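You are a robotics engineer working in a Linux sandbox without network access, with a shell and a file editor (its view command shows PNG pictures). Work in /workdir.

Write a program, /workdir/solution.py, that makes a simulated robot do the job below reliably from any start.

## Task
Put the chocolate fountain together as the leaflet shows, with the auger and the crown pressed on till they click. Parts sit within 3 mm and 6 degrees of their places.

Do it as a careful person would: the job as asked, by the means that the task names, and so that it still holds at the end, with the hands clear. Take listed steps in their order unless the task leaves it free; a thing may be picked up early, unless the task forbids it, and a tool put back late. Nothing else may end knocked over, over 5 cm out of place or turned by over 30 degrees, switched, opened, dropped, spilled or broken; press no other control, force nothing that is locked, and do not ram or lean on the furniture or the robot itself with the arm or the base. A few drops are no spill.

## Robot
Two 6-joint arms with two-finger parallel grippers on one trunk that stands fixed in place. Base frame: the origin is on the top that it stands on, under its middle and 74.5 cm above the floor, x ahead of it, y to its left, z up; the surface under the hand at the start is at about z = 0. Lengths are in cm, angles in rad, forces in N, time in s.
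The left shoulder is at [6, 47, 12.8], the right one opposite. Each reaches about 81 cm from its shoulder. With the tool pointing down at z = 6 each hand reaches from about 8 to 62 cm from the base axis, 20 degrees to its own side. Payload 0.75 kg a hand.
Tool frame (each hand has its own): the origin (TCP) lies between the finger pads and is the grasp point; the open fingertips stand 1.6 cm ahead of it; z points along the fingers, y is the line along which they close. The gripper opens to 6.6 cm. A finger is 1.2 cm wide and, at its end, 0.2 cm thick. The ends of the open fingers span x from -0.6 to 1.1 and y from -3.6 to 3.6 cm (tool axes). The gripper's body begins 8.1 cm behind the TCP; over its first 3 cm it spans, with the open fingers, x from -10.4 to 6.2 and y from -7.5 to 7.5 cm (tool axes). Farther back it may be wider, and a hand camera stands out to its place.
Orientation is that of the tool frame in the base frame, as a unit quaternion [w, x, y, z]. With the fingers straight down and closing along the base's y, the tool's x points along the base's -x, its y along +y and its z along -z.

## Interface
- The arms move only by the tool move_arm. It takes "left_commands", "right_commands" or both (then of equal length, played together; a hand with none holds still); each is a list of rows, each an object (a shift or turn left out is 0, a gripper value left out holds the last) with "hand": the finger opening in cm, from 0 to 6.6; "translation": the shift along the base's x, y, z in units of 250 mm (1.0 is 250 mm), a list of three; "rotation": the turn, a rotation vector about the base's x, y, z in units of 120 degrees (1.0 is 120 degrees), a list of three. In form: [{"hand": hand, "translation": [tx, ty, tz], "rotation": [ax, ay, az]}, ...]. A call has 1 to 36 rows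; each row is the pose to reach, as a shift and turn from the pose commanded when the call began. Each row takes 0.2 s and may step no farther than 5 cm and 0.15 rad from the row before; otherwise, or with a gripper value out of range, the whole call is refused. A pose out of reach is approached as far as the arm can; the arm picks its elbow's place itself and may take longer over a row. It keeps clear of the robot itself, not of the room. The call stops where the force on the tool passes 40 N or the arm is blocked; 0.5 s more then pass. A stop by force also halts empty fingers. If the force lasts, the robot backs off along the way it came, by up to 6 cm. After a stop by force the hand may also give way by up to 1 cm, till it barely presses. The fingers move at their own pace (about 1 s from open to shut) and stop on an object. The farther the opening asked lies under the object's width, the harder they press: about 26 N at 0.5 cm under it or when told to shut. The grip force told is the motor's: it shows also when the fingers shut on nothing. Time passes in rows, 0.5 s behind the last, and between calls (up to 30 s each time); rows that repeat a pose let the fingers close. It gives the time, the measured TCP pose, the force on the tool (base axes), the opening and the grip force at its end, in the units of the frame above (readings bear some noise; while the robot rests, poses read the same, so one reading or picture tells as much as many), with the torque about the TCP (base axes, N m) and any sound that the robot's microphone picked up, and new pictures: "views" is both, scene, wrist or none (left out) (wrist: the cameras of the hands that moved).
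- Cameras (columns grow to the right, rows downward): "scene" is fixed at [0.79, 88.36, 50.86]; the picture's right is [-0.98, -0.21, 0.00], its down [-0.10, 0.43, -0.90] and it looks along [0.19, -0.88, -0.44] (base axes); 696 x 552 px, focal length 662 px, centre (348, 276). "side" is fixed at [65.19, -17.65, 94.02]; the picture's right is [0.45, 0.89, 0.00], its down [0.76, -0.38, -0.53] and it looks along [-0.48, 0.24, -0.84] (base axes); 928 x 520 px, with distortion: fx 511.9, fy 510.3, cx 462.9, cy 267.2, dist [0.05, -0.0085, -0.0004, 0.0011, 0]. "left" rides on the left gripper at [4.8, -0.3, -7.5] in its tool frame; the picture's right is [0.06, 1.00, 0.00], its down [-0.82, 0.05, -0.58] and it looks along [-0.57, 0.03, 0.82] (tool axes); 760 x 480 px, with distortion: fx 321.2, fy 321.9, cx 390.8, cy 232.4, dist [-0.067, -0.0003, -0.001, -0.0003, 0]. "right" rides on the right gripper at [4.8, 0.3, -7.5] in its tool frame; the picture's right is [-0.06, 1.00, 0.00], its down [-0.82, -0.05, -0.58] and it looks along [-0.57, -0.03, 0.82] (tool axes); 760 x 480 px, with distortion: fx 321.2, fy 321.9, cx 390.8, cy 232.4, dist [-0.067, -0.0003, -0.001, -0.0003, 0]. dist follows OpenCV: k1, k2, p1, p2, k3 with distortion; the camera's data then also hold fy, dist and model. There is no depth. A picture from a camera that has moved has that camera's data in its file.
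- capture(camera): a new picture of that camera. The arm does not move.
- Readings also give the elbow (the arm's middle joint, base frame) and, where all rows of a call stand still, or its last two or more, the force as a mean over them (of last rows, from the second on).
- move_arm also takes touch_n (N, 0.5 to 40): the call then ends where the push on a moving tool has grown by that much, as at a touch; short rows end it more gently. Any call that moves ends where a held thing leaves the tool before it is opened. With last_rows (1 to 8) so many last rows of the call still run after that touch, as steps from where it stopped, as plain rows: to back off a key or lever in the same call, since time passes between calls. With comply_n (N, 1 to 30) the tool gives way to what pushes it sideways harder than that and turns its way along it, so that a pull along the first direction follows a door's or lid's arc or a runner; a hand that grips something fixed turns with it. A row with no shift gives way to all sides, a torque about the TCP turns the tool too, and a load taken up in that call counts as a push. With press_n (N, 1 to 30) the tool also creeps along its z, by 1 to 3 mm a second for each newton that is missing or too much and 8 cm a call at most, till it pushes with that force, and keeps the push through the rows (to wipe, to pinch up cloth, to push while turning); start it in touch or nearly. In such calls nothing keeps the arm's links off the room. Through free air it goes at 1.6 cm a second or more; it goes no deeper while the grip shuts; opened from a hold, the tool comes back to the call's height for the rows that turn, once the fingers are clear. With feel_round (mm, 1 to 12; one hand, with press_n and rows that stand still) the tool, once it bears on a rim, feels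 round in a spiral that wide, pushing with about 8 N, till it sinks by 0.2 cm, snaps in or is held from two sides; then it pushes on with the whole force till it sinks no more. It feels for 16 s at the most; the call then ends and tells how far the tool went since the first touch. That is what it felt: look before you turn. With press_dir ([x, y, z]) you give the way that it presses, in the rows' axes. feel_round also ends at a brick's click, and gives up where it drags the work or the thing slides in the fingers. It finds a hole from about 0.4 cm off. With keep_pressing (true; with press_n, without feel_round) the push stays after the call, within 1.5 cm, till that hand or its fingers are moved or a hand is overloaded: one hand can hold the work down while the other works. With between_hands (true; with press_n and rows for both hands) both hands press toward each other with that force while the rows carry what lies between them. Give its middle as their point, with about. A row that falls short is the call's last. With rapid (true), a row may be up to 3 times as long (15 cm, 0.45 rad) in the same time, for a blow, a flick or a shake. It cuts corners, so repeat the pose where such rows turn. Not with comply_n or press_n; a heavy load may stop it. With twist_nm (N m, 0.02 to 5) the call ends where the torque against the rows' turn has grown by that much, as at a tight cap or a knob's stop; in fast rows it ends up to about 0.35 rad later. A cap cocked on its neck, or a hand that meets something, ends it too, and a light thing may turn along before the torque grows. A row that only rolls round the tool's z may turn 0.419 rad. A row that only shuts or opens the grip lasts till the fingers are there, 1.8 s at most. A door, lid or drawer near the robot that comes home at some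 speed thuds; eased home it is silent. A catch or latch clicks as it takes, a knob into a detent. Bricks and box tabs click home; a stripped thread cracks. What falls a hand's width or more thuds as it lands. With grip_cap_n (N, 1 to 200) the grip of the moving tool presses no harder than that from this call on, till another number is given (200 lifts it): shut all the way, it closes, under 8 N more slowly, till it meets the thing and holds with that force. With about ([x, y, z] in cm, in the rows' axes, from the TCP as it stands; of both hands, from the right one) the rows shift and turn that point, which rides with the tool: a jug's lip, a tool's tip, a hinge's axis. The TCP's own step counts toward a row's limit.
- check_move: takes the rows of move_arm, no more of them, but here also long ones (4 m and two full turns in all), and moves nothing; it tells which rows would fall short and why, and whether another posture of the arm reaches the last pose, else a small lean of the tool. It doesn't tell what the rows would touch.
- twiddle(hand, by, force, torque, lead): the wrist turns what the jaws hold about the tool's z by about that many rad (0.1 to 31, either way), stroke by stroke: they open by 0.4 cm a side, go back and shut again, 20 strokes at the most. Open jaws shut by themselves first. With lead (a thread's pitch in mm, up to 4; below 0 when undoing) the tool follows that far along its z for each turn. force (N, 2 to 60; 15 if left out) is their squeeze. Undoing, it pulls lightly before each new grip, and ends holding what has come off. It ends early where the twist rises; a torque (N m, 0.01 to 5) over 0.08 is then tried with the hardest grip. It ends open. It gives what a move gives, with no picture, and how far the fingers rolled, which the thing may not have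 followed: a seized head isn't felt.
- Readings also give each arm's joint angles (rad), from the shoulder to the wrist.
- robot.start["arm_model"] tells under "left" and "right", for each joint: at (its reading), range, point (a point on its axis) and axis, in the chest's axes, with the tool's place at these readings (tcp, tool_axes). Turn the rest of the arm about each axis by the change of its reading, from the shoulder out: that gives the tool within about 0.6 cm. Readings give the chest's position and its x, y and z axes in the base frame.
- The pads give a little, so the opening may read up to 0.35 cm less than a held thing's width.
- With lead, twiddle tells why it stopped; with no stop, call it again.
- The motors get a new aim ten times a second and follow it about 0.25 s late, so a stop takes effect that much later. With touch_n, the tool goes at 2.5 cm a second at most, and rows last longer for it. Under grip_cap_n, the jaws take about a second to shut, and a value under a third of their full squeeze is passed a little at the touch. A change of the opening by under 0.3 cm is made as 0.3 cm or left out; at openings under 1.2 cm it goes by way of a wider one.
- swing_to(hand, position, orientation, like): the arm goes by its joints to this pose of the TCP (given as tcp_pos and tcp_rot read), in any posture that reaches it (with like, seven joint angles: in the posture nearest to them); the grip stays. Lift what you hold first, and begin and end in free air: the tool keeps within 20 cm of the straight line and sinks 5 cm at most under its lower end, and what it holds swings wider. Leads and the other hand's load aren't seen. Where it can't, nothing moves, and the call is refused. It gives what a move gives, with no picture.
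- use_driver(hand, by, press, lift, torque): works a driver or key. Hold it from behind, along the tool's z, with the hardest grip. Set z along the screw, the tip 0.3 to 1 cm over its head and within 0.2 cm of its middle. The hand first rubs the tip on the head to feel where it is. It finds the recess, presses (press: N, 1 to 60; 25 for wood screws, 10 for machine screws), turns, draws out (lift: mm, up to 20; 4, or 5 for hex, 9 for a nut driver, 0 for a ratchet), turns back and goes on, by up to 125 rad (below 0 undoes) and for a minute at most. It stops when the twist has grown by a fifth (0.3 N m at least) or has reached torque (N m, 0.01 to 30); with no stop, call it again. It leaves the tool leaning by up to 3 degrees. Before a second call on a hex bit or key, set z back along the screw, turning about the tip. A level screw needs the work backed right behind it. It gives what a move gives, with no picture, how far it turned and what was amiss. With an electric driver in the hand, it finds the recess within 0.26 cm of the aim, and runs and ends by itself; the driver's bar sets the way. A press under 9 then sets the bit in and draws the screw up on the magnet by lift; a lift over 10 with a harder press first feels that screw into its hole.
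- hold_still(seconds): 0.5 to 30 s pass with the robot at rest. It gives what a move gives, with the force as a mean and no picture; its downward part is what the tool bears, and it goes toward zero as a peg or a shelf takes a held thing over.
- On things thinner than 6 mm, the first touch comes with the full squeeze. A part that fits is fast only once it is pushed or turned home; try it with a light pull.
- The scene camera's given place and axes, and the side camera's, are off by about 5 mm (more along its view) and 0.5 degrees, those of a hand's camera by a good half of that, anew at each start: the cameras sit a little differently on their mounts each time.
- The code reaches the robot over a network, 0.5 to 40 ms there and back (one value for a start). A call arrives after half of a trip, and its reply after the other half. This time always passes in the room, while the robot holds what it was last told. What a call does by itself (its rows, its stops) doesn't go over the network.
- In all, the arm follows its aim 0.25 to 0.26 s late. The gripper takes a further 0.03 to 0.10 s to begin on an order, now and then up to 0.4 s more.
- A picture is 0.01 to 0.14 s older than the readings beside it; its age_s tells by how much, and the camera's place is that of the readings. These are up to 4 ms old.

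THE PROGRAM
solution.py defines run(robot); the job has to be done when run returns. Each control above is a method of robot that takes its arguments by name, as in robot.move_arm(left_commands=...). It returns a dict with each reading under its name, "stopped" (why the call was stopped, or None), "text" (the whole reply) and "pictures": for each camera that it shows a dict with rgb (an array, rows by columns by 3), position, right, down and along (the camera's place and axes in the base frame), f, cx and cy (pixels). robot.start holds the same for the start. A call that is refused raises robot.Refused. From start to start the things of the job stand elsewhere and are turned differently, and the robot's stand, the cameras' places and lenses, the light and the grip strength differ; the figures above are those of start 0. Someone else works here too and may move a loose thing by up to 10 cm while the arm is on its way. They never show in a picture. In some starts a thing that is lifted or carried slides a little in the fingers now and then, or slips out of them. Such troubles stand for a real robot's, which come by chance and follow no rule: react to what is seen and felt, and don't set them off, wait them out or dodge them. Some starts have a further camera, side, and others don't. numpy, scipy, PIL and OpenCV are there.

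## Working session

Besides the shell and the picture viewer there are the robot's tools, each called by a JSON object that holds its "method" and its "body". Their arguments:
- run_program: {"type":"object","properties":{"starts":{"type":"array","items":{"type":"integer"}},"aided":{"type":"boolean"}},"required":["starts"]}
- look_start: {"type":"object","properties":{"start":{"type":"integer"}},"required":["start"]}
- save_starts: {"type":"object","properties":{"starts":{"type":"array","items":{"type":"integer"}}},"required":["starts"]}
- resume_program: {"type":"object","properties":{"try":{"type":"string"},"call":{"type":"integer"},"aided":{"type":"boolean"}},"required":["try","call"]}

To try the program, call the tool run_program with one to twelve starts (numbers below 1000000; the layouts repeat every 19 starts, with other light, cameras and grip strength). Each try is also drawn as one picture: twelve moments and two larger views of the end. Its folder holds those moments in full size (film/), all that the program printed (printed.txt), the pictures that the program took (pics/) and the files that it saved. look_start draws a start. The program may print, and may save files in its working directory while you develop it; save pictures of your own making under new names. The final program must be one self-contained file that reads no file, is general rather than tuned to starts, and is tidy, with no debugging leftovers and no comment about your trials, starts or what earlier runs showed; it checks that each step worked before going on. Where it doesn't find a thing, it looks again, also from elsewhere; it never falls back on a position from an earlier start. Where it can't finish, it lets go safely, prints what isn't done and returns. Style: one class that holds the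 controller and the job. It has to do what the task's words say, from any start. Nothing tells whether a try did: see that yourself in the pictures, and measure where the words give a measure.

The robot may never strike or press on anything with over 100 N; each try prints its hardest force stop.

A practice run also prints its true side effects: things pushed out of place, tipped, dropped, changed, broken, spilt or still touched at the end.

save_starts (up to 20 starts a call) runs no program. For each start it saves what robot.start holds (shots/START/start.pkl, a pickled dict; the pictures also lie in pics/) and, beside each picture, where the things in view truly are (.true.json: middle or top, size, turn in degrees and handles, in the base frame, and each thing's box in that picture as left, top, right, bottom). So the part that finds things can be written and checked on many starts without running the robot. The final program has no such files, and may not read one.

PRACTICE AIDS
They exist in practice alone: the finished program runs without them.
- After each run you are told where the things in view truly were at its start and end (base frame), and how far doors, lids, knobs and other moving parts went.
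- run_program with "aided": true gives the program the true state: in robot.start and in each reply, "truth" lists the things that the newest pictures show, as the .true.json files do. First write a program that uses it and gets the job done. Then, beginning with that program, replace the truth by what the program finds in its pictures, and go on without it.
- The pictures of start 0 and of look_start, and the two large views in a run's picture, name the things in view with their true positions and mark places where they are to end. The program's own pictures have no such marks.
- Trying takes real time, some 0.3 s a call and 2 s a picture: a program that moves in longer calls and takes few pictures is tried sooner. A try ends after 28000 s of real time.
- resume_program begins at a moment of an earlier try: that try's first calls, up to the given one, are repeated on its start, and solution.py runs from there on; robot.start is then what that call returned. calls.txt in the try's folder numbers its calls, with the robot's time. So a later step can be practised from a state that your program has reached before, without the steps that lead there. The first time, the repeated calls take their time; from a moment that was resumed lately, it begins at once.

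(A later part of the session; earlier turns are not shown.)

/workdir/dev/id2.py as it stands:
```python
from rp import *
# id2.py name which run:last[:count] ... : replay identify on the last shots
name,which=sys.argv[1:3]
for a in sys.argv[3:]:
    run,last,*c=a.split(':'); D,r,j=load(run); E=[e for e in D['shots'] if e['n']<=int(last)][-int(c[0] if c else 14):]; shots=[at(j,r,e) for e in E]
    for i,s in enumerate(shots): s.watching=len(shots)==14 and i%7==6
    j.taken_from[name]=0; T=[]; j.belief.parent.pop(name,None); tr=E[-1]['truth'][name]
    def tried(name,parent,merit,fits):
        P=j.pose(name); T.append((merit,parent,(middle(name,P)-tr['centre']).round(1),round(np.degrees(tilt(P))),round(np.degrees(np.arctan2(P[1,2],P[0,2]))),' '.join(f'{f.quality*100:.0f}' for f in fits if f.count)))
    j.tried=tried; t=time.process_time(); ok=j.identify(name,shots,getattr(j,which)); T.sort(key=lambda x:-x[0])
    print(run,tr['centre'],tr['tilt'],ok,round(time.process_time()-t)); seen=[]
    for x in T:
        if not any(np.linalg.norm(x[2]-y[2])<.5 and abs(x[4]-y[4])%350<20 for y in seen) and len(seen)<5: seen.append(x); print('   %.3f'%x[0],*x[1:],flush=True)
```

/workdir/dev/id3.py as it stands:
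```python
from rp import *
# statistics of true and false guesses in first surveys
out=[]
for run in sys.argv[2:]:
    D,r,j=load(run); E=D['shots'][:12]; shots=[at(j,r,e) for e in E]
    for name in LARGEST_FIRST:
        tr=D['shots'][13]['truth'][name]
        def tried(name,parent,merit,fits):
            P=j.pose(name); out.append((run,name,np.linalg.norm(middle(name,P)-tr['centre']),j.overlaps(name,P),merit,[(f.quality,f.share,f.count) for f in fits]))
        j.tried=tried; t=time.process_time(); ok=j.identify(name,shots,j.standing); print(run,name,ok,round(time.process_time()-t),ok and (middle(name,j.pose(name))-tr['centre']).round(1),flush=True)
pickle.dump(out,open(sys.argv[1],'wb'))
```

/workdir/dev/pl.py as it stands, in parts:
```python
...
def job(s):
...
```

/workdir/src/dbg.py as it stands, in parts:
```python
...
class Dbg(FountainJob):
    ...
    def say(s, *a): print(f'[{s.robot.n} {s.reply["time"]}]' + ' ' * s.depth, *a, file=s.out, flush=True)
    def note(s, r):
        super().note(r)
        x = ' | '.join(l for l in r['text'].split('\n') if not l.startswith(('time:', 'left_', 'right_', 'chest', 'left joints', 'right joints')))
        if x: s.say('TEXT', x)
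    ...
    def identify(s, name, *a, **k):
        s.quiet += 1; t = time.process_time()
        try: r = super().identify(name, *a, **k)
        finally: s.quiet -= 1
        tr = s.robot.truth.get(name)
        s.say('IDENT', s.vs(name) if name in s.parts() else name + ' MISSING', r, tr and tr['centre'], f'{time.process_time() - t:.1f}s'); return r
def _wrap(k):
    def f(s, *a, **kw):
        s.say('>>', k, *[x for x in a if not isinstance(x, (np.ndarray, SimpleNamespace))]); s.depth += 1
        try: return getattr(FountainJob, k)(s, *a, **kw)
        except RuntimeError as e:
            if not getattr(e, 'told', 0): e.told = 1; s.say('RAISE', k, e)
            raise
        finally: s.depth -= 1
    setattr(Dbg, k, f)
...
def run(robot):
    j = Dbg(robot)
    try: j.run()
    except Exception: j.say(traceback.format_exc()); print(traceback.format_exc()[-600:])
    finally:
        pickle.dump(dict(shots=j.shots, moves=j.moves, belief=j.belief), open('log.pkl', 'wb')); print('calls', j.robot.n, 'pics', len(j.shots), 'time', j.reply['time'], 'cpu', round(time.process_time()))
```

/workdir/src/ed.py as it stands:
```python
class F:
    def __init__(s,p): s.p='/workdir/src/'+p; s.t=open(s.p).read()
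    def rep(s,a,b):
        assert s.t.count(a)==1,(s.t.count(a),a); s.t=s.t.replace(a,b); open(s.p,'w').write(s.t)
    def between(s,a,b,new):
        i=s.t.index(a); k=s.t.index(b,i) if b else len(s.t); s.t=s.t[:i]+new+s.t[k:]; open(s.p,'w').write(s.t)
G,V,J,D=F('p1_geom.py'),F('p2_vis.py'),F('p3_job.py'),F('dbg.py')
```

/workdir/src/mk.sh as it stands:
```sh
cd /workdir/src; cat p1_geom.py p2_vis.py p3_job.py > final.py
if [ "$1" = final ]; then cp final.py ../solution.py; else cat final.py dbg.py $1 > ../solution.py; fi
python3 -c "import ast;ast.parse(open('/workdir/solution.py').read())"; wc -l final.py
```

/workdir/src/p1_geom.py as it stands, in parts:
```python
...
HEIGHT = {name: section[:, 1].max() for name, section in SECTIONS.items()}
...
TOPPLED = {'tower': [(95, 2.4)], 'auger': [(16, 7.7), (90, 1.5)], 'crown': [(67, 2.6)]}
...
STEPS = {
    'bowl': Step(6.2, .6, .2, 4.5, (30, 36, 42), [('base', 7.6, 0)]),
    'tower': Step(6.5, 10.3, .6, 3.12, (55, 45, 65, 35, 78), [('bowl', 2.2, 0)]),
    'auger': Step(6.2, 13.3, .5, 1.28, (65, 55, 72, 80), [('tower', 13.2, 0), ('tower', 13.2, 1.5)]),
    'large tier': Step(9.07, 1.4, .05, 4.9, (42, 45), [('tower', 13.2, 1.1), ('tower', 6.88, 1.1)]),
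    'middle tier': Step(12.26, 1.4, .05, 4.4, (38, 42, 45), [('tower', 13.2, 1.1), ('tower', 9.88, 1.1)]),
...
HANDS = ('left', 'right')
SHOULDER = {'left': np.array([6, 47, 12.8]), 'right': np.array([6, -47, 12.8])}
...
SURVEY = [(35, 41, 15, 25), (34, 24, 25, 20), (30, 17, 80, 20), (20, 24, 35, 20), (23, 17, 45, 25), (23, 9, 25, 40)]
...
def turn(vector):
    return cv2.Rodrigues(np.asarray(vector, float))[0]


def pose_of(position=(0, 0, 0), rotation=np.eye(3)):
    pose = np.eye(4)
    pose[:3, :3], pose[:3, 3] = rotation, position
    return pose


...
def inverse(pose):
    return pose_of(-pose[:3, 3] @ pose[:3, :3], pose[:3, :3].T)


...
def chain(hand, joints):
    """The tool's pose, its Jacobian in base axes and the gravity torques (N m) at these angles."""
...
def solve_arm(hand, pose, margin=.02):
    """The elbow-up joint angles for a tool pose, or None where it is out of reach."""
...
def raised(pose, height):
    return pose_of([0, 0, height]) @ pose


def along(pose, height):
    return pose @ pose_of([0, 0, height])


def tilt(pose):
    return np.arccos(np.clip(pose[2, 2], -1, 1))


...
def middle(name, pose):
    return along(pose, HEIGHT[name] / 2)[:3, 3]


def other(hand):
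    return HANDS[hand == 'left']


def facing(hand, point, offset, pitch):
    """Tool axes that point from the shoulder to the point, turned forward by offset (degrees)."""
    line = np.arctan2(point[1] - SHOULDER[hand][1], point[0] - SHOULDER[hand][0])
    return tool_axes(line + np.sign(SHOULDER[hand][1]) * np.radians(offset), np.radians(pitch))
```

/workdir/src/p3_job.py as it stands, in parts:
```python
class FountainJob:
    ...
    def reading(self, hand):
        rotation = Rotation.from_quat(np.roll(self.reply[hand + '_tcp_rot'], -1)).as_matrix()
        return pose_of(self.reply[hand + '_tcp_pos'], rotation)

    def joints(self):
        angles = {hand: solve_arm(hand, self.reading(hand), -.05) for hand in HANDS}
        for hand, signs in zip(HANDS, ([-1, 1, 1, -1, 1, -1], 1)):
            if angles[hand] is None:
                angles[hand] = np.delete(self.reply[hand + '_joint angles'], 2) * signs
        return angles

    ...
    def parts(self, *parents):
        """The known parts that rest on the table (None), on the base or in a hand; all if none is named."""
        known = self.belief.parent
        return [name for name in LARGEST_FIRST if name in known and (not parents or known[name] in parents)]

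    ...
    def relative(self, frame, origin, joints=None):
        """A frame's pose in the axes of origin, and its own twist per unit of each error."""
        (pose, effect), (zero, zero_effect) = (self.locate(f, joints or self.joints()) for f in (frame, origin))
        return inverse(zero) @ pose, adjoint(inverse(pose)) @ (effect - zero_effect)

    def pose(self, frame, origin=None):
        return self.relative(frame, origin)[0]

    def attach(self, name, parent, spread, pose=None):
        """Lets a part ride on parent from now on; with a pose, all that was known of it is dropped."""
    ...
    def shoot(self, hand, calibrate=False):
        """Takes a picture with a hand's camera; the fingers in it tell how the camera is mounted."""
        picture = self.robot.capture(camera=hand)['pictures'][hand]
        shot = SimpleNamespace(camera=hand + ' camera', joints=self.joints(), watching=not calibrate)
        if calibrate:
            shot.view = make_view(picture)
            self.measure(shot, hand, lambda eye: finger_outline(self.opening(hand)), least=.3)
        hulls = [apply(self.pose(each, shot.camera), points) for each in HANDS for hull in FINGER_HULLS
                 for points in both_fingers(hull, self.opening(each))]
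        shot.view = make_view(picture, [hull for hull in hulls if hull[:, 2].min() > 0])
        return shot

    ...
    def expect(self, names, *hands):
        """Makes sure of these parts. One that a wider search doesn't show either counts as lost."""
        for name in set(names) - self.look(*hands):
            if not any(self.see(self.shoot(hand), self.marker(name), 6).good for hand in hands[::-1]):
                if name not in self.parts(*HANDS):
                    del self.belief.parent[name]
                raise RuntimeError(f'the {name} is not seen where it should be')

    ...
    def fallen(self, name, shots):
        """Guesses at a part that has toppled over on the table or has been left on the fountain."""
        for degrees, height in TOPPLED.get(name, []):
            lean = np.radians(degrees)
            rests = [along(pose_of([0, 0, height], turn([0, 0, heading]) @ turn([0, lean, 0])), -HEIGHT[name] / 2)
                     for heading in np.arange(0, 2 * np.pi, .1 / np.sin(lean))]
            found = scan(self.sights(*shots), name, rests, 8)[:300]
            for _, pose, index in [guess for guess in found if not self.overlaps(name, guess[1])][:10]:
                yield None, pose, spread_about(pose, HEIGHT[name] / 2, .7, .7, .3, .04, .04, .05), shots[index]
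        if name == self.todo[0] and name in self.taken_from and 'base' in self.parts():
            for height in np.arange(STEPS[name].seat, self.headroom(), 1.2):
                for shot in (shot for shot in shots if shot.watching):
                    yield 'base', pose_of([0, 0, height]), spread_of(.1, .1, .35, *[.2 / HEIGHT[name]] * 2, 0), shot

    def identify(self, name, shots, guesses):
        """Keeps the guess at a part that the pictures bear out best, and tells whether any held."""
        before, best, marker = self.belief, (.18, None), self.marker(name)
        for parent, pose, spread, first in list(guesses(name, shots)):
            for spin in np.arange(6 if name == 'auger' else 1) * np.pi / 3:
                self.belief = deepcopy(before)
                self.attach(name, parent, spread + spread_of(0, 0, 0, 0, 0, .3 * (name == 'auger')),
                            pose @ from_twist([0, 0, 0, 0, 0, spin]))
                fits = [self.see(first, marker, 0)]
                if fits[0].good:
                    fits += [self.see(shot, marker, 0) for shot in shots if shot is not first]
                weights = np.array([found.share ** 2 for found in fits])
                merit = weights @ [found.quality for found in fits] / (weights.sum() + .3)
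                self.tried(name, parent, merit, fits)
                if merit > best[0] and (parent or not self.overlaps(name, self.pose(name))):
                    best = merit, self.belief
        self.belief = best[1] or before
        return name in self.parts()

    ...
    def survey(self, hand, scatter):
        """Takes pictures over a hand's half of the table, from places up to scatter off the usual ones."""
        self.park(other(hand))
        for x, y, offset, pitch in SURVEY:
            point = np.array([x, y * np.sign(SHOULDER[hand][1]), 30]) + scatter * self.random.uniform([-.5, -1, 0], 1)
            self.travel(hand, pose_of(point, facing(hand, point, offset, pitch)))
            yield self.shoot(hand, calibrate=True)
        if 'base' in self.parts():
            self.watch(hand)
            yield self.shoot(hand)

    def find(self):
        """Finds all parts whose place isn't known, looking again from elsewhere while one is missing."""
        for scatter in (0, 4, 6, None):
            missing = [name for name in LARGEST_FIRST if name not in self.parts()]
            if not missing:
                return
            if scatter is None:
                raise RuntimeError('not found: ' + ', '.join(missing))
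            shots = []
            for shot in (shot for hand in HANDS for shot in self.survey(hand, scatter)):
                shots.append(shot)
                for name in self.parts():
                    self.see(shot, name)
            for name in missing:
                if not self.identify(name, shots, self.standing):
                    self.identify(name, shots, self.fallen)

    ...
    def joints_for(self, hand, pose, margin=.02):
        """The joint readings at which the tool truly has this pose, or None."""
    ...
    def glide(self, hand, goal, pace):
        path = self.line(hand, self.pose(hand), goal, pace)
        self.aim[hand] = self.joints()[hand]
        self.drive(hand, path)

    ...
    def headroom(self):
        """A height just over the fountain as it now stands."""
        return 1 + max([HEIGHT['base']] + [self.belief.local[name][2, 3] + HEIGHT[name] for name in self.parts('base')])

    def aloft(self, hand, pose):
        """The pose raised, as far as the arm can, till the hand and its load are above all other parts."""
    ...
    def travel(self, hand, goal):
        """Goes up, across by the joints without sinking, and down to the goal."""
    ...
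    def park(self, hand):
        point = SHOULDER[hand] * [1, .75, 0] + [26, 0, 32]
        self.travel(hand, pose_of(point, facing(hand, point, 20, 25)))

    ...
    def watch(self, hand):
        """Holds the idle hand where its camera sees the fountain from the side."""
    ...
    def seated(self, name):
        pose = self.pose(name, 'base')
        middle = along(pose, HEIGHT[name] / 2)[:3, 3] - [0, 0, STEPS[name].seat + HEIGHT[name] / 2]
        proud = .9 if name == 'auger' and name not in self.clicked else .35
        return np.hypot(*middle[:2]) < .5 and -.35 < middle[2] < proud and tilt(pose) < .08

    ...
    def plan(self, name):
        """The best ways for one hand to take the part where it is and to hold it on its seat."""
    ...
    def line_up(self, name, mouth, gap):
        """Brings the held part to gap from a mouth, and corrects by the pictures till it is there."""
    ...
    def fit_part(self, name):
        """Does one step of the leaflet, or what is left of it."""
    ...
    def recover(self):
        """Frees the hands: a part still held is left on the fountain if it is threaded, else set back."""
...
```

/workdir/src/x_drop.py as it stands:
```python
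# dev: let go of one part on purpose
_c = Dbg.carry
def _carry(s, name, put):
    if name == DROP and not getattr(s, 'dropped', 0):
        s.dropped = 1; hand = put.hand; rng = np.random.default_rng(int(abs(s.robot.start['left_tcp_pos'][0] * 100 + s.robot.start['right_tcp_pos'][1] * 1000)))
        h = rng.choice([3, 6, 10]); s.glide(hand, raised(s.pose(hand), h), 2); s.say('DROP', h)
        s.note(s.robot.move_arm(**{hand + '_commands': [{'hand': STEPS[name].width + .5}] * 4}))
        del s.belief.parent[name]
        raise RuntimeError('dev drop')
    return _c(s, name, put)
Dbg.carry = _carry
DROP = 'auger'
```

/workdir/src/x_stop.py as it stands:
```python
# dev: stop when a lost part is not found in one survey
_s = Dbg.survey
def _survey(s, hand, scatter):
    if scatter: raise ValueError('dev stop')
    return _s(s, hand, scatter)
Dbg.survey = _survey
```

```bash
cd /workdir/src && python3 - <<'E'
from ed import *
J.rep('''            for height in np.arange(STEPS[name].seat, self.headroom(), 1.2):
                for shot in (shot for shot in shots if shot.watching):
                    yield''','''            nearest = sorted(shots, key=lambda shot: np.hypot(*self.relative(shot.camera, 'base', shot.joints)[0][:2, 3]))
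            for height in np.arange(STEPS[name].seat, self.headroom(), 1.2):
                for shot in nearest[:2]:
                    yield''')
J.rep('''    def identify(self, name, shots, guesses):
        """Keeps the guess at a part that the pictures bear out best, and tells whether any held."""
        before, best, marker = self.belief, (.18, None), self.marker(name)''','''    def identify(self, name, shots, guesses, least):
        """Keeps the guess at a part that the pictures bear out best beyond chance, and tells whether any held."""
        before, best, marker = self.belief, (least, None), self.marker(name)''')
J.rep('''                weights = np.array([found.share ** 2 for found in fits])
                merit = weights @ [found.quality for found in fits] / (weights.sum() + .3)
''','''                qualities, shares, counts = np.array([(found.quality, found.share, found.count) for found in fits]).T
                merit = np.average(qualities, weights=shares ** 2 + 1e-6) - 1.5 / np.sqrt(counts.sum() + 1)
''')
J.rep('''        self.park(other(hand))
        for x, y, offset, pitch in SURVEY:
            point = np.array([x, y * np.sign(SHOULDER[hand][1]), 30]) + scatter * self.random.uniform([-.5, -1, 0], 1)
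''','''        self.park(other(hand))
        side, places = np.sign(SHOULDER[hand][1]), list(SURVEY)
        if 'base' in self.parts():
            x, y = self.pose('base')[:2, 3]
            places.append((x - 3, y * side + 9, 0, 45))
        for x, y, offset, pitch in places:
            point = np.array([x, y * side, 30]) + scatter * self.random.uniform([-.5, -1, 0], 1)
''')
J.rep('''        if 'base' in self.parts():
            self.watch(hand)
            yield self.shoot(hand)
''','')
J.rep(", watching=not calibrate)",")")
J.rep("self.standing):","self.standing, .14):")
J.rep("self.fallen)","self.fallen, .1)")
J.rep('''        middle = along(pose, HEIGHT[name] / 2)[:3, 3] - [0, 0, STEPS[name].seat + HEIGHT[name] / 2]
''','''        miss = middle(name, pose) - [0, 0, STEPS[name].seat + HEIGHT[name] / 2]
''')
J.rep("np.hypot(*middle[:2]) < .5 and -.35 < middle[2] < proud","np.hypot(*miss[:2]) < .5 and -.35 < miss[2] < proud")
D.rep('''        s.quiet += 1; t = time.process_time()
''','''        s.quiet += 1; t = time.process_time(); s.T = []
''')
D.rep("name + ' MISSING', r, tr and tr['centre'],","name + ' MISSING', sorted(s.T)[::-1][:3], tr and (tr['centre'], tr['tilt']),")
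D.rep("def _wrap(k):","    def tried(s, name, parent, merit, fits): s.T.append(round(float(merit), 3))\ndef _wrap(k):")
E
sed -i 's/getattr(j,which))/getattr(j,which),.1)/; /s.watching/d' ../dev/id2.py; sed -i 's/j.standing)/j.standing,.14)/' ../dev/id3.py
sh mk.sh "x_stop.py x_drop.py"; cd ../dev; cat > pl2.py <<'E'
from pl import *
rng=np.random.default_rng(int(sys.argv[2])); name=sys.argv[1]; R_=[]
for s in range(19):
  try: j=job(s)
  except Exception as e: print(s,'x'); continue
  for n in STEPS:
    if n==name: break
    j.attach(n,'base',np.zeros((6,6)),pose_of([0,0,STEPS[n].seat])); j.todo.remove(n)
  p=j.pose(name)[:2,3]; print(s,end=': ')
  for k in range(4):
    h=rng.uniform(-np.pi,np.pi); deg,z=TOPPLED[name][-1]; c=p+(HEIGHT[name]*.6)*np.array([np.cos(h),np.sin(h)])+rng.normal(size=2)*2
    P=along(pose_of([*c,z],turn([0,0,h])@turn([0,np.radians(deg),0])),-HEIGHT[name]/2)
    if min(np.hypot(*(along(P,u)-j.pose('base'))[:2,3]) for u in (0,HEIGHT[name]/2,HEIGHT[name]))<8: print('onbase',end=' | '); continue
    j.attach(name,None,np.zeros((6,6)),P)
    try:
        a,b=j.plan(name); hd=a.hand; j.attach(name,hd,np.zeros((6,6)),inverse(a.pose)@P)
        A,B=j.aloft(hd,a.pose),j.aloft(hd,raised(b.pose,j.headroom()+.5-STEPS[n].seat)); qa,qb=j.joints_for(hd,A),j.joints_for(hd,B)
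        W=[chain(hd,qa+(qb-qa)*u).pose@j.belief.local[n] for u in np.linspace(0,1,11)]
        print(f'h{np.degrees(h):.0f} {hd[0]} {180-np.degrees(tilt(b.pose)):.0f} y{a.pose[2,1]:.1f} c{a.cost:.0f} z{min(w[2,3] for w in W):.0f}',end=' | ')
    except RuntimeError: print(f'h{np.degrees(h):.0f} FAIL',along(P,STEPS[n].grip)[:2,3].round(),j.pose('base')[:2,3].round(),end=' | ')
  print(flush=True)
E
export OMP_NUM_THREADS=1 OPENBLAS_NUM_THREADS=1; (python3 pl2.py auger 1 > /tmp/a.txt 2>&1 & python3 pl2.py tower 1 > /tmp/b.txt 2>&1; wait); cat /tmp/a.txt /tmp/b.txt
```

```text
1091 final.py
0: h4 l 80 y0.1 c8 z21 | h162 l 65 y0.0 c2 z22 | h118 l 80 y0.0 c4 z22 | h-170 l 65 y0.0 c1 z20 | 
1: onbase | h-17 FAIL [37.  6.] [26. -7.] | h-107 FAIL [18. -3.] [26. -7.] | onbase | 
2: h166 l 65 y0.0 c2 z21 | onbase | h-138 FAIL [10.  9.] [23.  3.] | h41 l 65 y0.0 c1 z19 | 
3: h10 l 72 y0.0 c1 z19 | h51 l 65 y0.0 c1 z20 | h-86 r 72 y-0.5 c19 z22 | h4 l 80 y0.1 c2 z22 | 
4: h115 l 72 y0.0 c3 z22 | h-111 r 65 y-0.1 c6 z22 | h-151 FAIL [9. 4.] [34. -7.] | h136 l 65 y0.0 c2 z22 | 
5: h-177 l 65 y0.0 c2 z20 | h121 l 80 y0.0 c3 z22 | h50 l 65 y0.0 c1 z20 | h-126 l 80 y-0.1 c2 z22 | 
6: h-28 FAIL [38.  6.] [24. -6.] | h62 l 65 y0.0 c2 z21 | h139 l 65 y0.0 c3 z22 | h97 l 65 y0.0 c3 z22 | 
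7: h-157 l 80 y-0.4 c13 z22 | onbase | h-116 r 65 y0.0 c3 z22 | onbase | 
8: h48 l 65 y0.0 c2 z21 | h55 l 65 y0.0 c2 z21 | h48 l 65 y0.0 c2 z21 | h16 l 65 y0.3 c4 z19 | 
9: h-92 FAIL [23.  8.] [32.  9.] | h-87 FAIL [24. 11.] [32.  9.] | h-134 l 80 y0.0 c1 z22 | h59 l 65 y0.0 c1 z20 | 
10: h122 l 65 y0.0 c3 z22 | h-19 FAIL [38. 13.] [26.  4.] | h-107 FAIL [15.  4.] [26.  4.] | onbase | 
11: h99 l 65 y0.0 c2 z22 | h35 l 65 y0.0 c2 z19 | h0 l 80 y0.1 c3 z22 | onbase | 
12: h103 l 72 y0.0 c3 z22 | h9 l 80 y0.1 c6 z22 | h-35 FAIL [34.  9.] [26.  2.] | h-135 FAIL [17.  7.] [26.  2.] | 
13: h-39 FAIL [38. 10.] [26.  1.] | h-40 FAIL [30. 13.] [26.  1.] | h70 l 65 y0.0 c2 z21 | h-38 FAIL [36. 14.] [26.  1.] | 
14: h176 l 65 y0.0 c2 z21 | h51 l 65 y0.0 c1 z20 | h1 l 80 y0.1 c2 z21 | h170 l 65 y0.0 c2 z21 | 
15: h-21 FAIL [40.  8.] [35. -7.] | h-174 l 65 y-0.1 c3 z21 | h126 l 65 y0.0 c3 z22 | h47 l 65 y0.0 c2 z21 | 
16: h-170 l 65 y0.0 c2 z20 | h-8 FAIL [38. 14.] [34.  4.] | h22 l 80 y0.0 c1 z22 | h38 l 80 y0.0 c1 z22 | 
17: h37 l 65 y0.0 c1 z20 | onbase | h14 l 65 y0.0 c1 z18 | h40 l 65 y0.0 c2 z20 | 
18: h63 l 65 y0.0 c2 z21 | h163 l 65 y0.0 c2 z21 | h-128 FAIL [11.  7.] [24.  3.] | h-132 FAIL [7. 7.] [24.  3.] | 
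0: h4 l 65 y0.0 c1 z15 | h162 l 55 y0.1 c7 z15 | h118 FAIL [ 9. 39.] [34.  2.] | h-170 l 55 y0.0 c1 z14 | 
1: h-61 FAIL [28. 15.] [26. -7.] | h-17 l 78 y0.0 c0 z17 | h-107 FAIL [19. 15.] [26. -7.] | h-79 FAIL [27. 17.] [26. -7.] | 
2: h166 FAIL [ 7. 38.] [23.  3.] | h-80 FAIL [24. 24.] [23.  3.] | h-138 l 55 y0.0 c1 z15 | h41 l 55 y0.1 c2 z14 | 
3: h10 l 78 y0.0 c0 z17 | h51 l 65 y0.0 c1 z15 | h-86 FAIL [16. 26.] [33.  3.] | h4 l 78 y0.0 c0 z17 | 
4: h115 FAIL [ 9. 36.] [34. -7.] | h-111 l 78 y0.1 c5 z17 | h-151 l 55 y-0.1 c3 z14 | h136 l 65 y0.3 c6 z17 | 
5: h-177 l 55 y0.0 c1 z14 | h121 FAIL [ 7. 39.] [34.  4.] | h50 l 55 y0.0 c1 z15 | h-126 l 78 y0.0 c1 z16 | 
6: h-28 FAIL [25. 18.] [24. -6.] | h62 l 55 y0.0 c2 z17 | h139 l 78 y0.3 c5 z17 | h97 l 78 y-0.5 c16 z18 | 
7: h-157 l 55 y-0.1 c5 z14 | h-45 r 78 y-0.6 c17 z18 | h-116 FAIL [ 3. 14.] [33. -2.] | h-86 r 65 y0.4 c8 z18 | 
8: h48 l 55 y0.0 c1 z15 | h55 l 55 y0.0 c1 z15 | h48 l 55 y0.0 c1 z15 | h16 l 65 y0.0 c1 z15 | 
9: h-92 FAIL [21. 28.] [32.  9.] | h-87 FAIL [22. 31.] [32.  9.] | h-134 l 55 y0.0 c1 z14 | h59 l 65 y0.0 c1 z15 | 
10: h122 l 65 y0.1 c4 z15 | h-19 FAIL [20. 25.] [26.  4.] | h-107 l 78 y0.4 c10 z18 | h-67 l 78 y-0.3 c3 z18 | 
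11: h99 FAIL [ 9. 37.] [27.  4.] | h35 l 55 y0.0 c1 z15 | h0 FAIL [20. 24.] [27.  4.] | h-103 l 78 y0.3 c3 z17 | 
12: h103 FAIL [ 6. 40.] [26.  2.] | h9 l 55 y0.0 c1 z14 | h-35 FAIL [17. 21.] [26.  2.] | h-135 l 78 y0.0 c1 z16 | 
13: h-39 FAIL [34. 21.] [26.  1.] | h-40 FAIL [26. 23.] [26.  1.] | h70 l 55 y0.0 c2 z15 | h-38 FAIL [32. 25.] [26.  1.] | 
14: h176 FAIL [ 9. 37.] [31.  3.] | h51 l 55 y0.1 c3 z14 | h1 l 78 y0.0 c0 z16 | h170 FAIL [ 7. 37.] [31.  3.] | 
15: h-21 l 78 y0.0 c0 z16 | h-174 FAIL [ 4. 36.] [35. -7.] | h126 FAIL [ 8. 40.] [35. -7.] | h47 l 55 y0.0 c1 z16 | 
16: h-170 l 65 y0.0 c1 z15 | h-8 l 65 y0.1 c2 z15 | h22 l 65 y0.0 c1 z15 | h38 l 65 y0.0 c1 z15 | 
17: h37 l 55 y0.0 c1 z14 | h-90 l 78 y-0.6 c12 z18 | h14 l 55 y0.1 c3 z14 | h40 l 55 y0.0 c1 z15 | 
18: h63 FAIL [12. 36.] [24.  3.] | h163 l 55 y0.0 c1 z14 | h-128 l 78 y-0.1 c4 z16 | h-132 l 78 y-0.1 c5 z16 | 
```

{"method": "run_program", "body": {"starts": [1,2,3,4,10,13,17,8], "aided": true}}

```text
start 1: the program ran to its end; ended at 405 s after 193 calls; force stops 0; side effects: none; picture: runs/020_start1/film.png
truly, at the start (base frame, cm): chocolate fountain base middle [25.6, -7.1, 3.8], turned 28.0 degrees; fountain bowl middle [35.0, 19.9, 2.1], turned -91.0 degrees; fountain tower middle [22.7, 26.4, 7.0], turned -57.0 degrees; large tier middle [38.0, -26.0, 1.7], turned -90.0 degrees; middle tier middle [25.2, -36.0, 1.7], turned -90.0 degrees; small tier middle [24.5, -24.5, 1.7], turned -90.0 degrees; auger middle [22.3, 11.2, 8.0], turned -91.0 degrees; fountain crown middle [42.6, -37.2, 1.8], turned -132.0 degrees; parts tray middle [32.0, -30.5, 0.8], turned -90.0 degrees; parts tray middle [30.9, 18.0, 0.8], turned -91.0 degrees; leaflet middle [60.8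, -13.0, 13.3], turned -90.0 degrees
truly, at the end (base frame, cm): chocolate fountain base middle [25.6, -7.1, 3.8], turned 28.0 degrees; fountain bowl middle [25.6, -7.2, 7.9], turned -108.0 degrees; fountain tower middle [25.6, -7.2, 13.1], turned -81.0 degrees; large tier middle [38.0, -26.0, 1.7], turned -90.0 degrees; middle tier middle [25.2, -36.0, 1.7], turned -90.0 degrees; small tier middle [24.5, -24.5, 1.7], turned -90.0 degrees; auger middle [37.7, 23.5, 1.6], turned 43.0 degrees; fountain crown middle [42.6, -37.2, 1.8], turned -132.0 degrees; parts tray middle [32.0, -30.5, 0.8], turned -90.0 degrees; parts tray middle [30.9, 18.0, 0.8], turned -91.0 degrees; leaflet middle [60.8, -13.0, 13.3], turned -90.0 degrees
Setback: dev drop
Setback: the left arm cannot reach [22.8  1.8 30. ]
Setback: the left arm cannot reach [22.8  1.8 30. ]
Setback: the left arm cannot reach [22.8  1.8 30. ]
Setback: the left arm cannot reach [22.8  1.8 30. ]
Not done: auger, large tier, middle tier, small tier, crown
calls 193 pics 69 time 405.0 cpu 90

start 2: the program ran to its end; ended at 384 s after 194 calls; force stops 0; side effects: none; picture: runs/020_start2/film.png
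truly, at the start (base frame, cm): chocolate fountain base middle [23.4, 2.8, 3.8], turned 27.0 degrees; fountain bowl middle [37.5, 27.6, 2.1], turned 176.0 degrees; fountain tower middle [21.9, 35.3, 7.0], turned 176.0 degrees; large tier middle [38.0, -16.0, 1.7], turned -90.0 degrees; middle tier middle [25.2, -26.0, 1.7], turned -90.0 degrees; small tier middle [26.4, -13.4, 1.7], turned 95.0 degrees; auger middle [23.5, 19.5, 8.0], turned -90.0 degrees; fountain crown middle [39.9, -30.0, 1.8], turned -71.0 degrees; parts tray middle [32.0, -20.5, 0.8], turned -90.0 degrees; leaflet middle [57.8, 4.5, 13.3], turned -90.0 degrees; parts tray middle [32.0, 26.5, 0.8], turned -90.0 degrees
truly, at the end (base frame, cm): chocolate fountain base middle [23.4, 2.8, 3.8], turned 27.0 degrees; fountain bowl middle [23.5, 2.7, 7.9], turned 119.0 degrees; fountain tower middle [23.4, 2.7, 13.1], turned 97.0 degrees; large tier middle [38.0, -16.0, 1.7], turned -90.0 degrees; middle tier middle [25.2, -26.0, 1.7], turned -90.0 degrees; small tier middle [26.4, -13.4, 1.7], turned 95.0 degrees; auger middle [25.2, 18.8, 7.8], turned -61.0 degrees; fountain crown middle [39.9, -30.0, 1.8], turned -71.0 degrees; parts tray middle [32.0, 26.5, 0.8], turned -90.0 degrees; parts tray middle [32.0, -20.5, 0.8], turned -90.0 degrees
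Setback: dev drop
Setback: the left arm cannot reach [20.9 12.  30. ]
Setback: the left arm cannot reach [20.9 12.  30. ]
Setback: the left arm cannot reach [20.9 12.  30. ]
Setback: the left arm cannot reach [20.9 12.  30. ]
Not done: auger, large tier, middle tier, small tier, crown
calls 194 pics 69 time 384.3 cpu 99

start 3: the program ran to its end; ended at 393 s after 197 calls; force stops 0; side effects: none; picture: runs/020_start3/film.png
truly, at the start (base frame, cm): chocolate fountain base middle [33.3, 2.7, 3.8], turned 103.0 degrees; fountain bowl middle [35.7, 29.3, 2.1], turned -93.0 degrees; fountain tower middle [16.8, 38.1, 6.6], turned -109.0 degrees; large tier middle [38.2, -15.7, 1.7], turned -92.0 degrees; middle tier middle [25.1, -25.3, 1.7], turned -92.0 degrees; small tier middle [26.5, -14.1, 1.7], turned 0.0 degrees; auger middle [22.8, 21.0, 8.0], turned -93.0 degrees; fountain crown middle [42.4, -26.4, 1.8], turned 99.0 degrees; parts tray middle [31.6, 27.5, 0.8], turned -93.0 degrees; leaflet middle [57.5, 3.0, 13.3], turned -90.0 degrees; parts tray middle [32.0, -20.0, 0.8], turned -92.0 degrees
truly, at the end (base frame, cm): chocolate fountain base middle [33.3, 2.7, 3.8], turned 103.0 degrees; fountain bowl middle [33.3, 2.6, 7.9], turned -109.0 degrees; fountain tower middle [33.3, 2.6, 13.1], turned -69.0 degrees; large tier middle [38.2, -15.7, 1.7], turned -92.0 degrees; middle tier middle [25.1, -25.3, 1.7], turned -92.0 degrees; small tier middle [26.5, -14.1, 1.7], turned 0.0 degrees; auger middle [23.8, 27.0, 2.2], turned 2.0 degrees; fountain crown middle [42.4, -26.4, 1.8], turned 99.0 degrees; parts tray middle [31.5, 27.5, 0.8], turned -93.0 degrees; parts tray middle [32.0, -20.0, 0.8], turned -92.0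 degrees
Setback: dev drop
Setback: the left arm cannot reach [30.4 11.6 30. ]
Setback: the left arm cannot reach [30.4 11.6 30. ]
Setback: the left arm cannot reach [30.4 11.6 30. ]
Setback: the left arm cannot reach [30.4 11.6 30. ]
Not done: auger, large tier, middle tier, small tier, crown
calls 197 pics 73 time 392.6 cpu 98

start 4: the program ran to its end; ended at 395 s after 201 calls; force stops 0; side effects: none; picture: runs/020_start4/film.png
truly, at the start (base frame, cm): chocolate fountain base middle [33.8, -6.8, 3.8], turned 99.0 degrees; fountain bowl middle [36.3, 17.9, 2.1], turned -91.0 degrees; fountain tower middle [11.8, 24.7, 6.6], turned -96.0 degrees; large tier middle [37.1, -27.6, 1.7], turned -85.0 degrees; middle tier middle [25.2, -38.6, 1.7], turned -85.0 degrees; small tier middle [23.6, -27.2, 1.7], turned -85.0 degrees; auger middle [23.7, 9.2, 8.0], turned -91.0 degrees; fountain crown middle [38.6, -39.0, 1.8], turned -85.0 degrees; parts tray middle [32.3, 16.0, 0.8], turned -91.0 degrees; parts tray middle [31.5, -32.6, 0.8], turned -85.0 degrees; leaflet middle [58.9, -15.3, 13.3], turned -89.0 degrees
truly, at the end (base frame, cm): chocolate fountain base middle [33.8, -6.8, 3.8], turned 99.0 degrees; fountain bowl middle [33.9, -6.8, 7.9], turned -107.0 degrees; fountain tower middle [33.9, -6.8, 13.1], turned -65.0 degrees; large tier middle [37.1, -27.6, 1.7], turned -85.0 degrees; middle tier middle [25.2, -38.6, 1.7], turned -85.0 degrees; small tier middle [23.6, -27.2, 1.7], turned -85.0 degrees; auger middle [23.4, 9.2, 8.0], turned -96.0 degrees; fountain crown middle [38.6, -39.0, 1.8], turned -85.0 degrees; parts tray middle [31.5, -32.6, 0.8], turned -85.0 degrees; parts tray middle [32.3, 16.0,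 0.8], turned -91.0 degrees; leaflet middle [58.9, -15.3, 13.3], turned -89.0 degrees
Setback: dev drop
Setback: the left arm cannot reach [31.   2.5 30. ]
Setback: the left arm cannot reach [31.   2.5 30. ]
Setback: the left arm cannot reach [31.   2.6 30. ]
Setback: the left arm cannot reach [31.   2.6 30. ]
Not done: auger, large tier, middle tier, small tier, crown
calls 201 pics 73 time 394.8 cpu 98

start 10: the program ran to its end; ended at 388 s after 196 calls; force stops 0; side effects: none; picture: runs/020_start10/film.png
truly, at the start (base frame, cm): chocolate fountain base middle [26.2, 4.4, 3.8], turned -89.0 degrees; fountain bowl middle [31.0, 28.5, 2.1], turned -90.0 degrees; fountain tower middle [4.0, 30.4, 6.6], turned -50.0 degrees; large tier middle [32.7, -15.4, 1.7], turned -6.0 degrees; middle tier middle [20.2, -26.0, 1.7], turned -91.0 degrees; small tier middle [19.7, -14.5, 1.7], turned -91.0 degrees; auger middle [18.5, 19.5, 8.0], turned -90.0 degrees; fountain crown middle [33.1, -30.0, 1.8], turned -178.0 degrees; leaflet middle [52.5, 3.0, 13.3], turned -90.0 degrees; parts tray middle [27.1, -20.6, 0.8], turned -91.0 degrees; parts tray middle [27.0, 26.5, 0.8], turned -90.0 degrees
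truly, at the end (base frame, cm): chocolate fountain base middle [26.2, 4.4, 3.8], turned -89.0 degrees; fountain bowl middle [26.2, 4.4, 7.9], turned -114.0 degrees; fountain tower middle [26.2, 4.4, 13.1], turned -58.0 degrees; large tier middle [32.7, -15.4, 1.7], turned -6.0 degrees; middle tier middle [20.2, -26.0, 1.7], turned -91.0 degrees; small tier middle [19.7, -14.5, 1.7], turned -91.0 degrees; auger middle [19.3, 17.9, 7.8], turned -80.0 degrees; fountain crown middle [33.1, -30.0, 1.8], turned -178.0 degrees; parts tray middle [27.0, 26.6, 0.8], turned -90.0 degrees; parts tray middle [27.1, -20.6, 0.8], turned -91.0 degrees
Setback: dev drop
Setback: the left arm cannot reach [23.2 13.2 30. ]
Setback: the left arm cannot reach [23.2 13.2 30. ]
Setback: the left arm cannot reach [23.2 13.2 30. ]
Setback: the left arm cannot reach [23.2 13.2 30. ]
Not done: auger, large tier, middle tier, small tier, crown
calls 196 pics 71 time 387.8 cpu 94

start 13: the program ran to its end; ended at 402 s after 196 calls; force stops 0; side effects: none; picture: runs/020_start13/film.png
truly, at the start (base frame, cm): chocolate fountain base middle [25.8, 1.3, 3.8], turned -91.0 degrees; fountain bowl middle [33.8, 33.3, 2.1], turned -79.0 degrees; fountain tower middle [21.6, 30.6, 7.0], turned 104.0 degrees; large tier middle [38.0, -16.0, 1.7], turned -90.0 degrees; middle tier middle [25.2, -26.0, 1.7], turned -90.0 degrees; small tier middle [24.5, -14.5, 1.7], turned -90.0 degrees; auger middle [23.2, 22.1, 8.0], turned -79.0 degrees; fountain crown middle [36.3, -30.2, 1.8], turned 102.0 degrees; parts tray middle [30.3, 30.5, 0.8], turned -79.0 degrees; parts tray middle [32.0, -20.5, 0.8], turned -90.0 degrees; leaflet middle [57.5, 3.0, 13.3], turned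 -90.0 degrees
truly, at the end (base frame, cm): chocolate fountain base middle [25.8, 1.3, 3.8], turned -91.0 degrees; fountain bowl middle [25.7, 1.3, 7.9], turned -103.0 degrees; fountain tower middle [25.7, 1.2, 13.1], turned 71.0 degrees; large tier middle [38.0, -16.0, 1.7], turned -90.0 degrees; middle tier middle [25.2, -26.0, 1.7], turned -90.0 degrees; small tier middle [24.5, -14.5, 1.7], turned -90.0 degrees; auger middle [22.9, 22.3, 8.0], turned -88.0 degrees; fountain crown middle [36.3, -30.2, 1.8], turned 102.0 degrees; parts tray middle [30.1, 30.6, 0.8], turned -80.0 degrees; parts tray middle [32.0, -20.5, 0.8], turned -90.0 degrees
Setback: dev drop
Setback: the left arm cannot reach [23.2 10.5 30. ]
Setback: the left arm cannot reach [23.2 10.5 30. ]
Setback: the left arm cannot reach [23.2 10.5 30. ]
Setback: the left arm cannot reach [23.2 10.5 30. ]
Not done: auger, large tier, middle tier, small tier, crown
calls 196 pics 71 time 401.6 cpu 94

start 17: the program ran to its end; ended at 409 s after 197 calls; force stops 0; side effects: none; picture: runs/020_start17/film.png
truly, at the start (base frame, cm): chocolate fountain base middle [20.9, -1.9, 3.8], turned 127.0 degrees; fountain bowl middle [28.8, 24.6, 2.1], turned -88.0 degrees; fountain tower middle [13.5, 29.3, 7.0], turned -124.0 degrees; large tier middle [34.0, -23.5, 1.7], turned 85.0 degrees; middle tier middle [20.2, -31.0, 1.7], turned -90.0 degrees; small tier middle [19.5, -19.5, 1.7], turned -90.0 degrees; auger middle [16.6, 15.2, 8.0], turned -88.0 degrees; fountain crown middle [36.1, -34.3, 1.8], turned -168.0 degrees; leaflet middle [52.5, -2.0, 13.3], turned -90.0 degrees; parts tray middle [24.9, 22.5, 0.8], turned -88.0 degrees; parts tray middle [27.0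, -25.5, 0.8], turned -90.0 degrees
truly, at the end (base frame, cm): chocolate fountain base middle [20.9, -1.9, 3.8], turned 127.0 degrees; fountain bowl middle [20.8, -1.9, 7.9], turned -112.0 degrees; fountain tower middle [20.9, -1.9, 13.1], turned -164.0 degrees; large tier middle [34.0, -23.5, 1.7], turned 85.0 degrees; middle tier middle [20.2, -31.0, 1.7], turned -90.0 degrees; small tier middle [19.5, -19.5, 1.7], turned -90.0 degrees; auger middle [18.5, 15.1, 7.8], turned -92.0 degrees; fountain crown middle [36.1, -34.3, 1.8], turned -168.0 degrees; parts tray middle [27.0, -25.5, 0.8], turned -90.0 degrees; parts tray middle [24.8, 22.5, 0.8], turned -88.0 degrees; leaflet middle [52.5, -2.0, 13.3], turned -90.0 degrees
Setback: dev drop
Setback: the left arm cannot reach [18.   6.9 30. ]
Setback: the left arm cannot reach [18.   6.8 30. ]
Setback: the left arm cannot reach [18.   6.8 30. ]
Setback: the left arm cannot reach [18.   6.8 30. ]
Not done: auger, large tier, middle tier, small tier, crown
calls 197 pics 69 time 408.5 cpu 95

start 8: the program ran to its end; ended at 407 s after 191 calls; force stops 0; side effects: none; picture: runs/020_start8/film.png
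truly, at the start (base frame, cm): chocolate fountain base middle [27.2, -7.9, 3.8], turned -86.0 degrees; fountain bowl middle [35.1, 16.5, 2.1], turned -90.0 degrees; fountain tower middle [21.8, 24.2, 7.0], turned -176.0 degrees; large tier middle [36.8, -26.2, 1.7], turned -88.0 degrees; middle tier middle [24.4, -36.6, 1.7], turned -88.0 degrees; small tier middle [23.3, -25.2, 1.7], turned -88.0 degrees; auger middle [22.6, 7.6, 8.0], turned -90.0 degrees; fountain crown middle [41.7, -37.8, 1.8], turned 41.0 degrees; parts tray middle [31.0, -30.9, 0.8], turned -88.0 degrees; parts tray middle [31.1, 14.6, 0.8], turned -90.0 degrees; leaflet middle [57.7, -16.2, 13.3], turned -92.0 degrees
truly, at the end (base frame, cm): chocolate fountain base middle [27.2, -7.9, 3.8], turned -86.0 degrees; fountain bowl middle [27.2, -7.8, 7.9], turned -122.0 degrees; fountain tower middle [27.3, -7.8, 13.1], turned 175.0 degrees; large tier middle [36.8, -26.2, 1.7], turned -88.0 degrees; middle tier middle [24.4, -36.6, 1.7], turned -88.0 degrees; small tier middle [23.3, -25.2, 1.7], turned -88.0 degrees; auger middle [14.3, 6.1, 2.0], turned -78.0 degrees; fountain crown middle [41.7, -37.8, 1.8], turned 41.0 degrees; parts tray middle [31.0, -30.9, 0.8], turned -88.0 degrees; parts tray middle [31.1, 14.6, 0.8], turned -90.0 degrees; leaflet middle [57.7, -16.2, 13.3], turned -92.0 degrees
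Setback: dev drop
Setback: the left arm cannot reach [24.4  0.9 30. ]
Setback: the left arm cannot reach [24.4  0.9 30. ]
Setback: the left arm cannot reach [24.4  0.9 30. ]
Setback: the left arm cannot reach [24.4  0.9 30. ]
Not done: auger, large tier, middle tier, small tier, crown
calls 191 pics 67 time 406.6 cpu 90
```

```bash
cd /workdir/dev && python3 - <<'E'
from pl import *
rng=np.random.default_rng(0)
for off in (0,20,30):
    ok=[]
    for k in range(400):
        hand=HANDS[k%2]; side=np.sign(SHOULDER[hand][1]); x,y=rng.uniform([18,-12],[38,12]); p=np.array([x-3,y+9*side,30])
        q=solve_arm(hand,pose_of(p,facing(hand,p,off,45)),.07); ok.append(q is not None)
    print(off,np.mean(ok),solve_arm(hand,pose_of(p,facing(hand,p,off,45)),-.2))
E
cd ../src && python3 - <<'E'
from ed import *
J.rep("y * side + 9, 0, 45))","y * side + 8, 20, 45))")
J.rep("(x - 3, y * side","(x - 6, y * side")
J.rep('''            self.travel(hand, pose_of(point, facing(hand, point, offset, pitch)))
            yield self.shoot(hand, calibrate=True)
''','''            pose = pose_of(point, facing(hand, point, offset, pitch))
            if self.joints_for(hand, pose) is not None:
                self.travel(hand, pose)
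                yield self.shoot(hand, calibrate=True)
''')
E
cat > x_drop.py <<'E'
# dev: let go of one part on purpose, several times, and stop once it is fitted
_c = Dbg.carry
def _carry(s, name, put):
    hand = put.hand
    if name == DROP:
        s.dropped = getattr(s, 'dropped', 0) + 1
        if s.dropped == 1: s.home = hand, s.taken_from[name][0]; s.rng = np.random.default_rng(SEED + int(abs(s.robot.start['left_tcp_pos'][0] * 100 + s.robot.start['right_tcp_pos'][1] * 1000)))
    if name != DROP or s.dropped > 1: _c(s, name, put)
    if name == DROP and s.dropped <= TIMES:
        if s.dropped > 1:
            s.watch(other(hand)); s.expect([name, 'base'], other(hand), hand); s.line_up(name, STEPS[name].mouths[0], np.array([0, 0, 1.])); print('recovered', s.dropped - 1)
            if hand != s.home[0]: return
        h = s.rng.uniform(5, 13); P = s.pose(name); P[:3, 3] = s.home[1][:3, 3] + [0, 0, h]; goal = P @ inverse(s.belief.local[name])
        if s.joints_for(hand, goal) is None: return
        s.travel(hand, goal) if s.dropped > 1 else s.glide(hand, goal, 2)
        s.say('DROP', h); v = s.rng.normal(size=3) * SPIN / 2.1
        s.note(s.robot.move_arm(**{hand + '_commands': [{'hand': STEPS[name].width + .5, 'rotation': (v * k).tolist()} for k in (1, 1, 1, 1, 0)]}))
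        if s.reply['stopped']: s.command[hand], s.aim[hand] = s.reading(hand), s.joints()[hand]
        del s.belief.parent[name]; s.recover(); s.fit_part(name); raise ValueError('dev done')
Dbg.carry = _carry
_f = Dbg.fit_part
def _fit(s, name):
    if DROP not in s.todo: raise ValueError('dev done')
    _f(s, name)
Dbg.fit_part = _fit
E
sed -i 's/print(traceback.format_exc()\[-600:\])/print(traceback.format_exc()[-21 if "dev " in traceback.format_exc()[-12:] else -600:].strip())/' dbg.py
echo "DROP, TIMES, SEED, SPIN = 'auger', 3, 0, .03" > x_cfg.py; sh mk.sh "x_stop.py x_drop.py x_cfg.py"
```

```text
0 0.0 [ 1.23  0.1   1.4  -0.    0.85 -3.14]
20 1.0 [ 1.12 -0.34  1.87 -0.46  0.95 -2.46]
30 1.0 [ 1.29 -0.12  1.66 -0.59  1.05 -2.24]
1093 final.py
```

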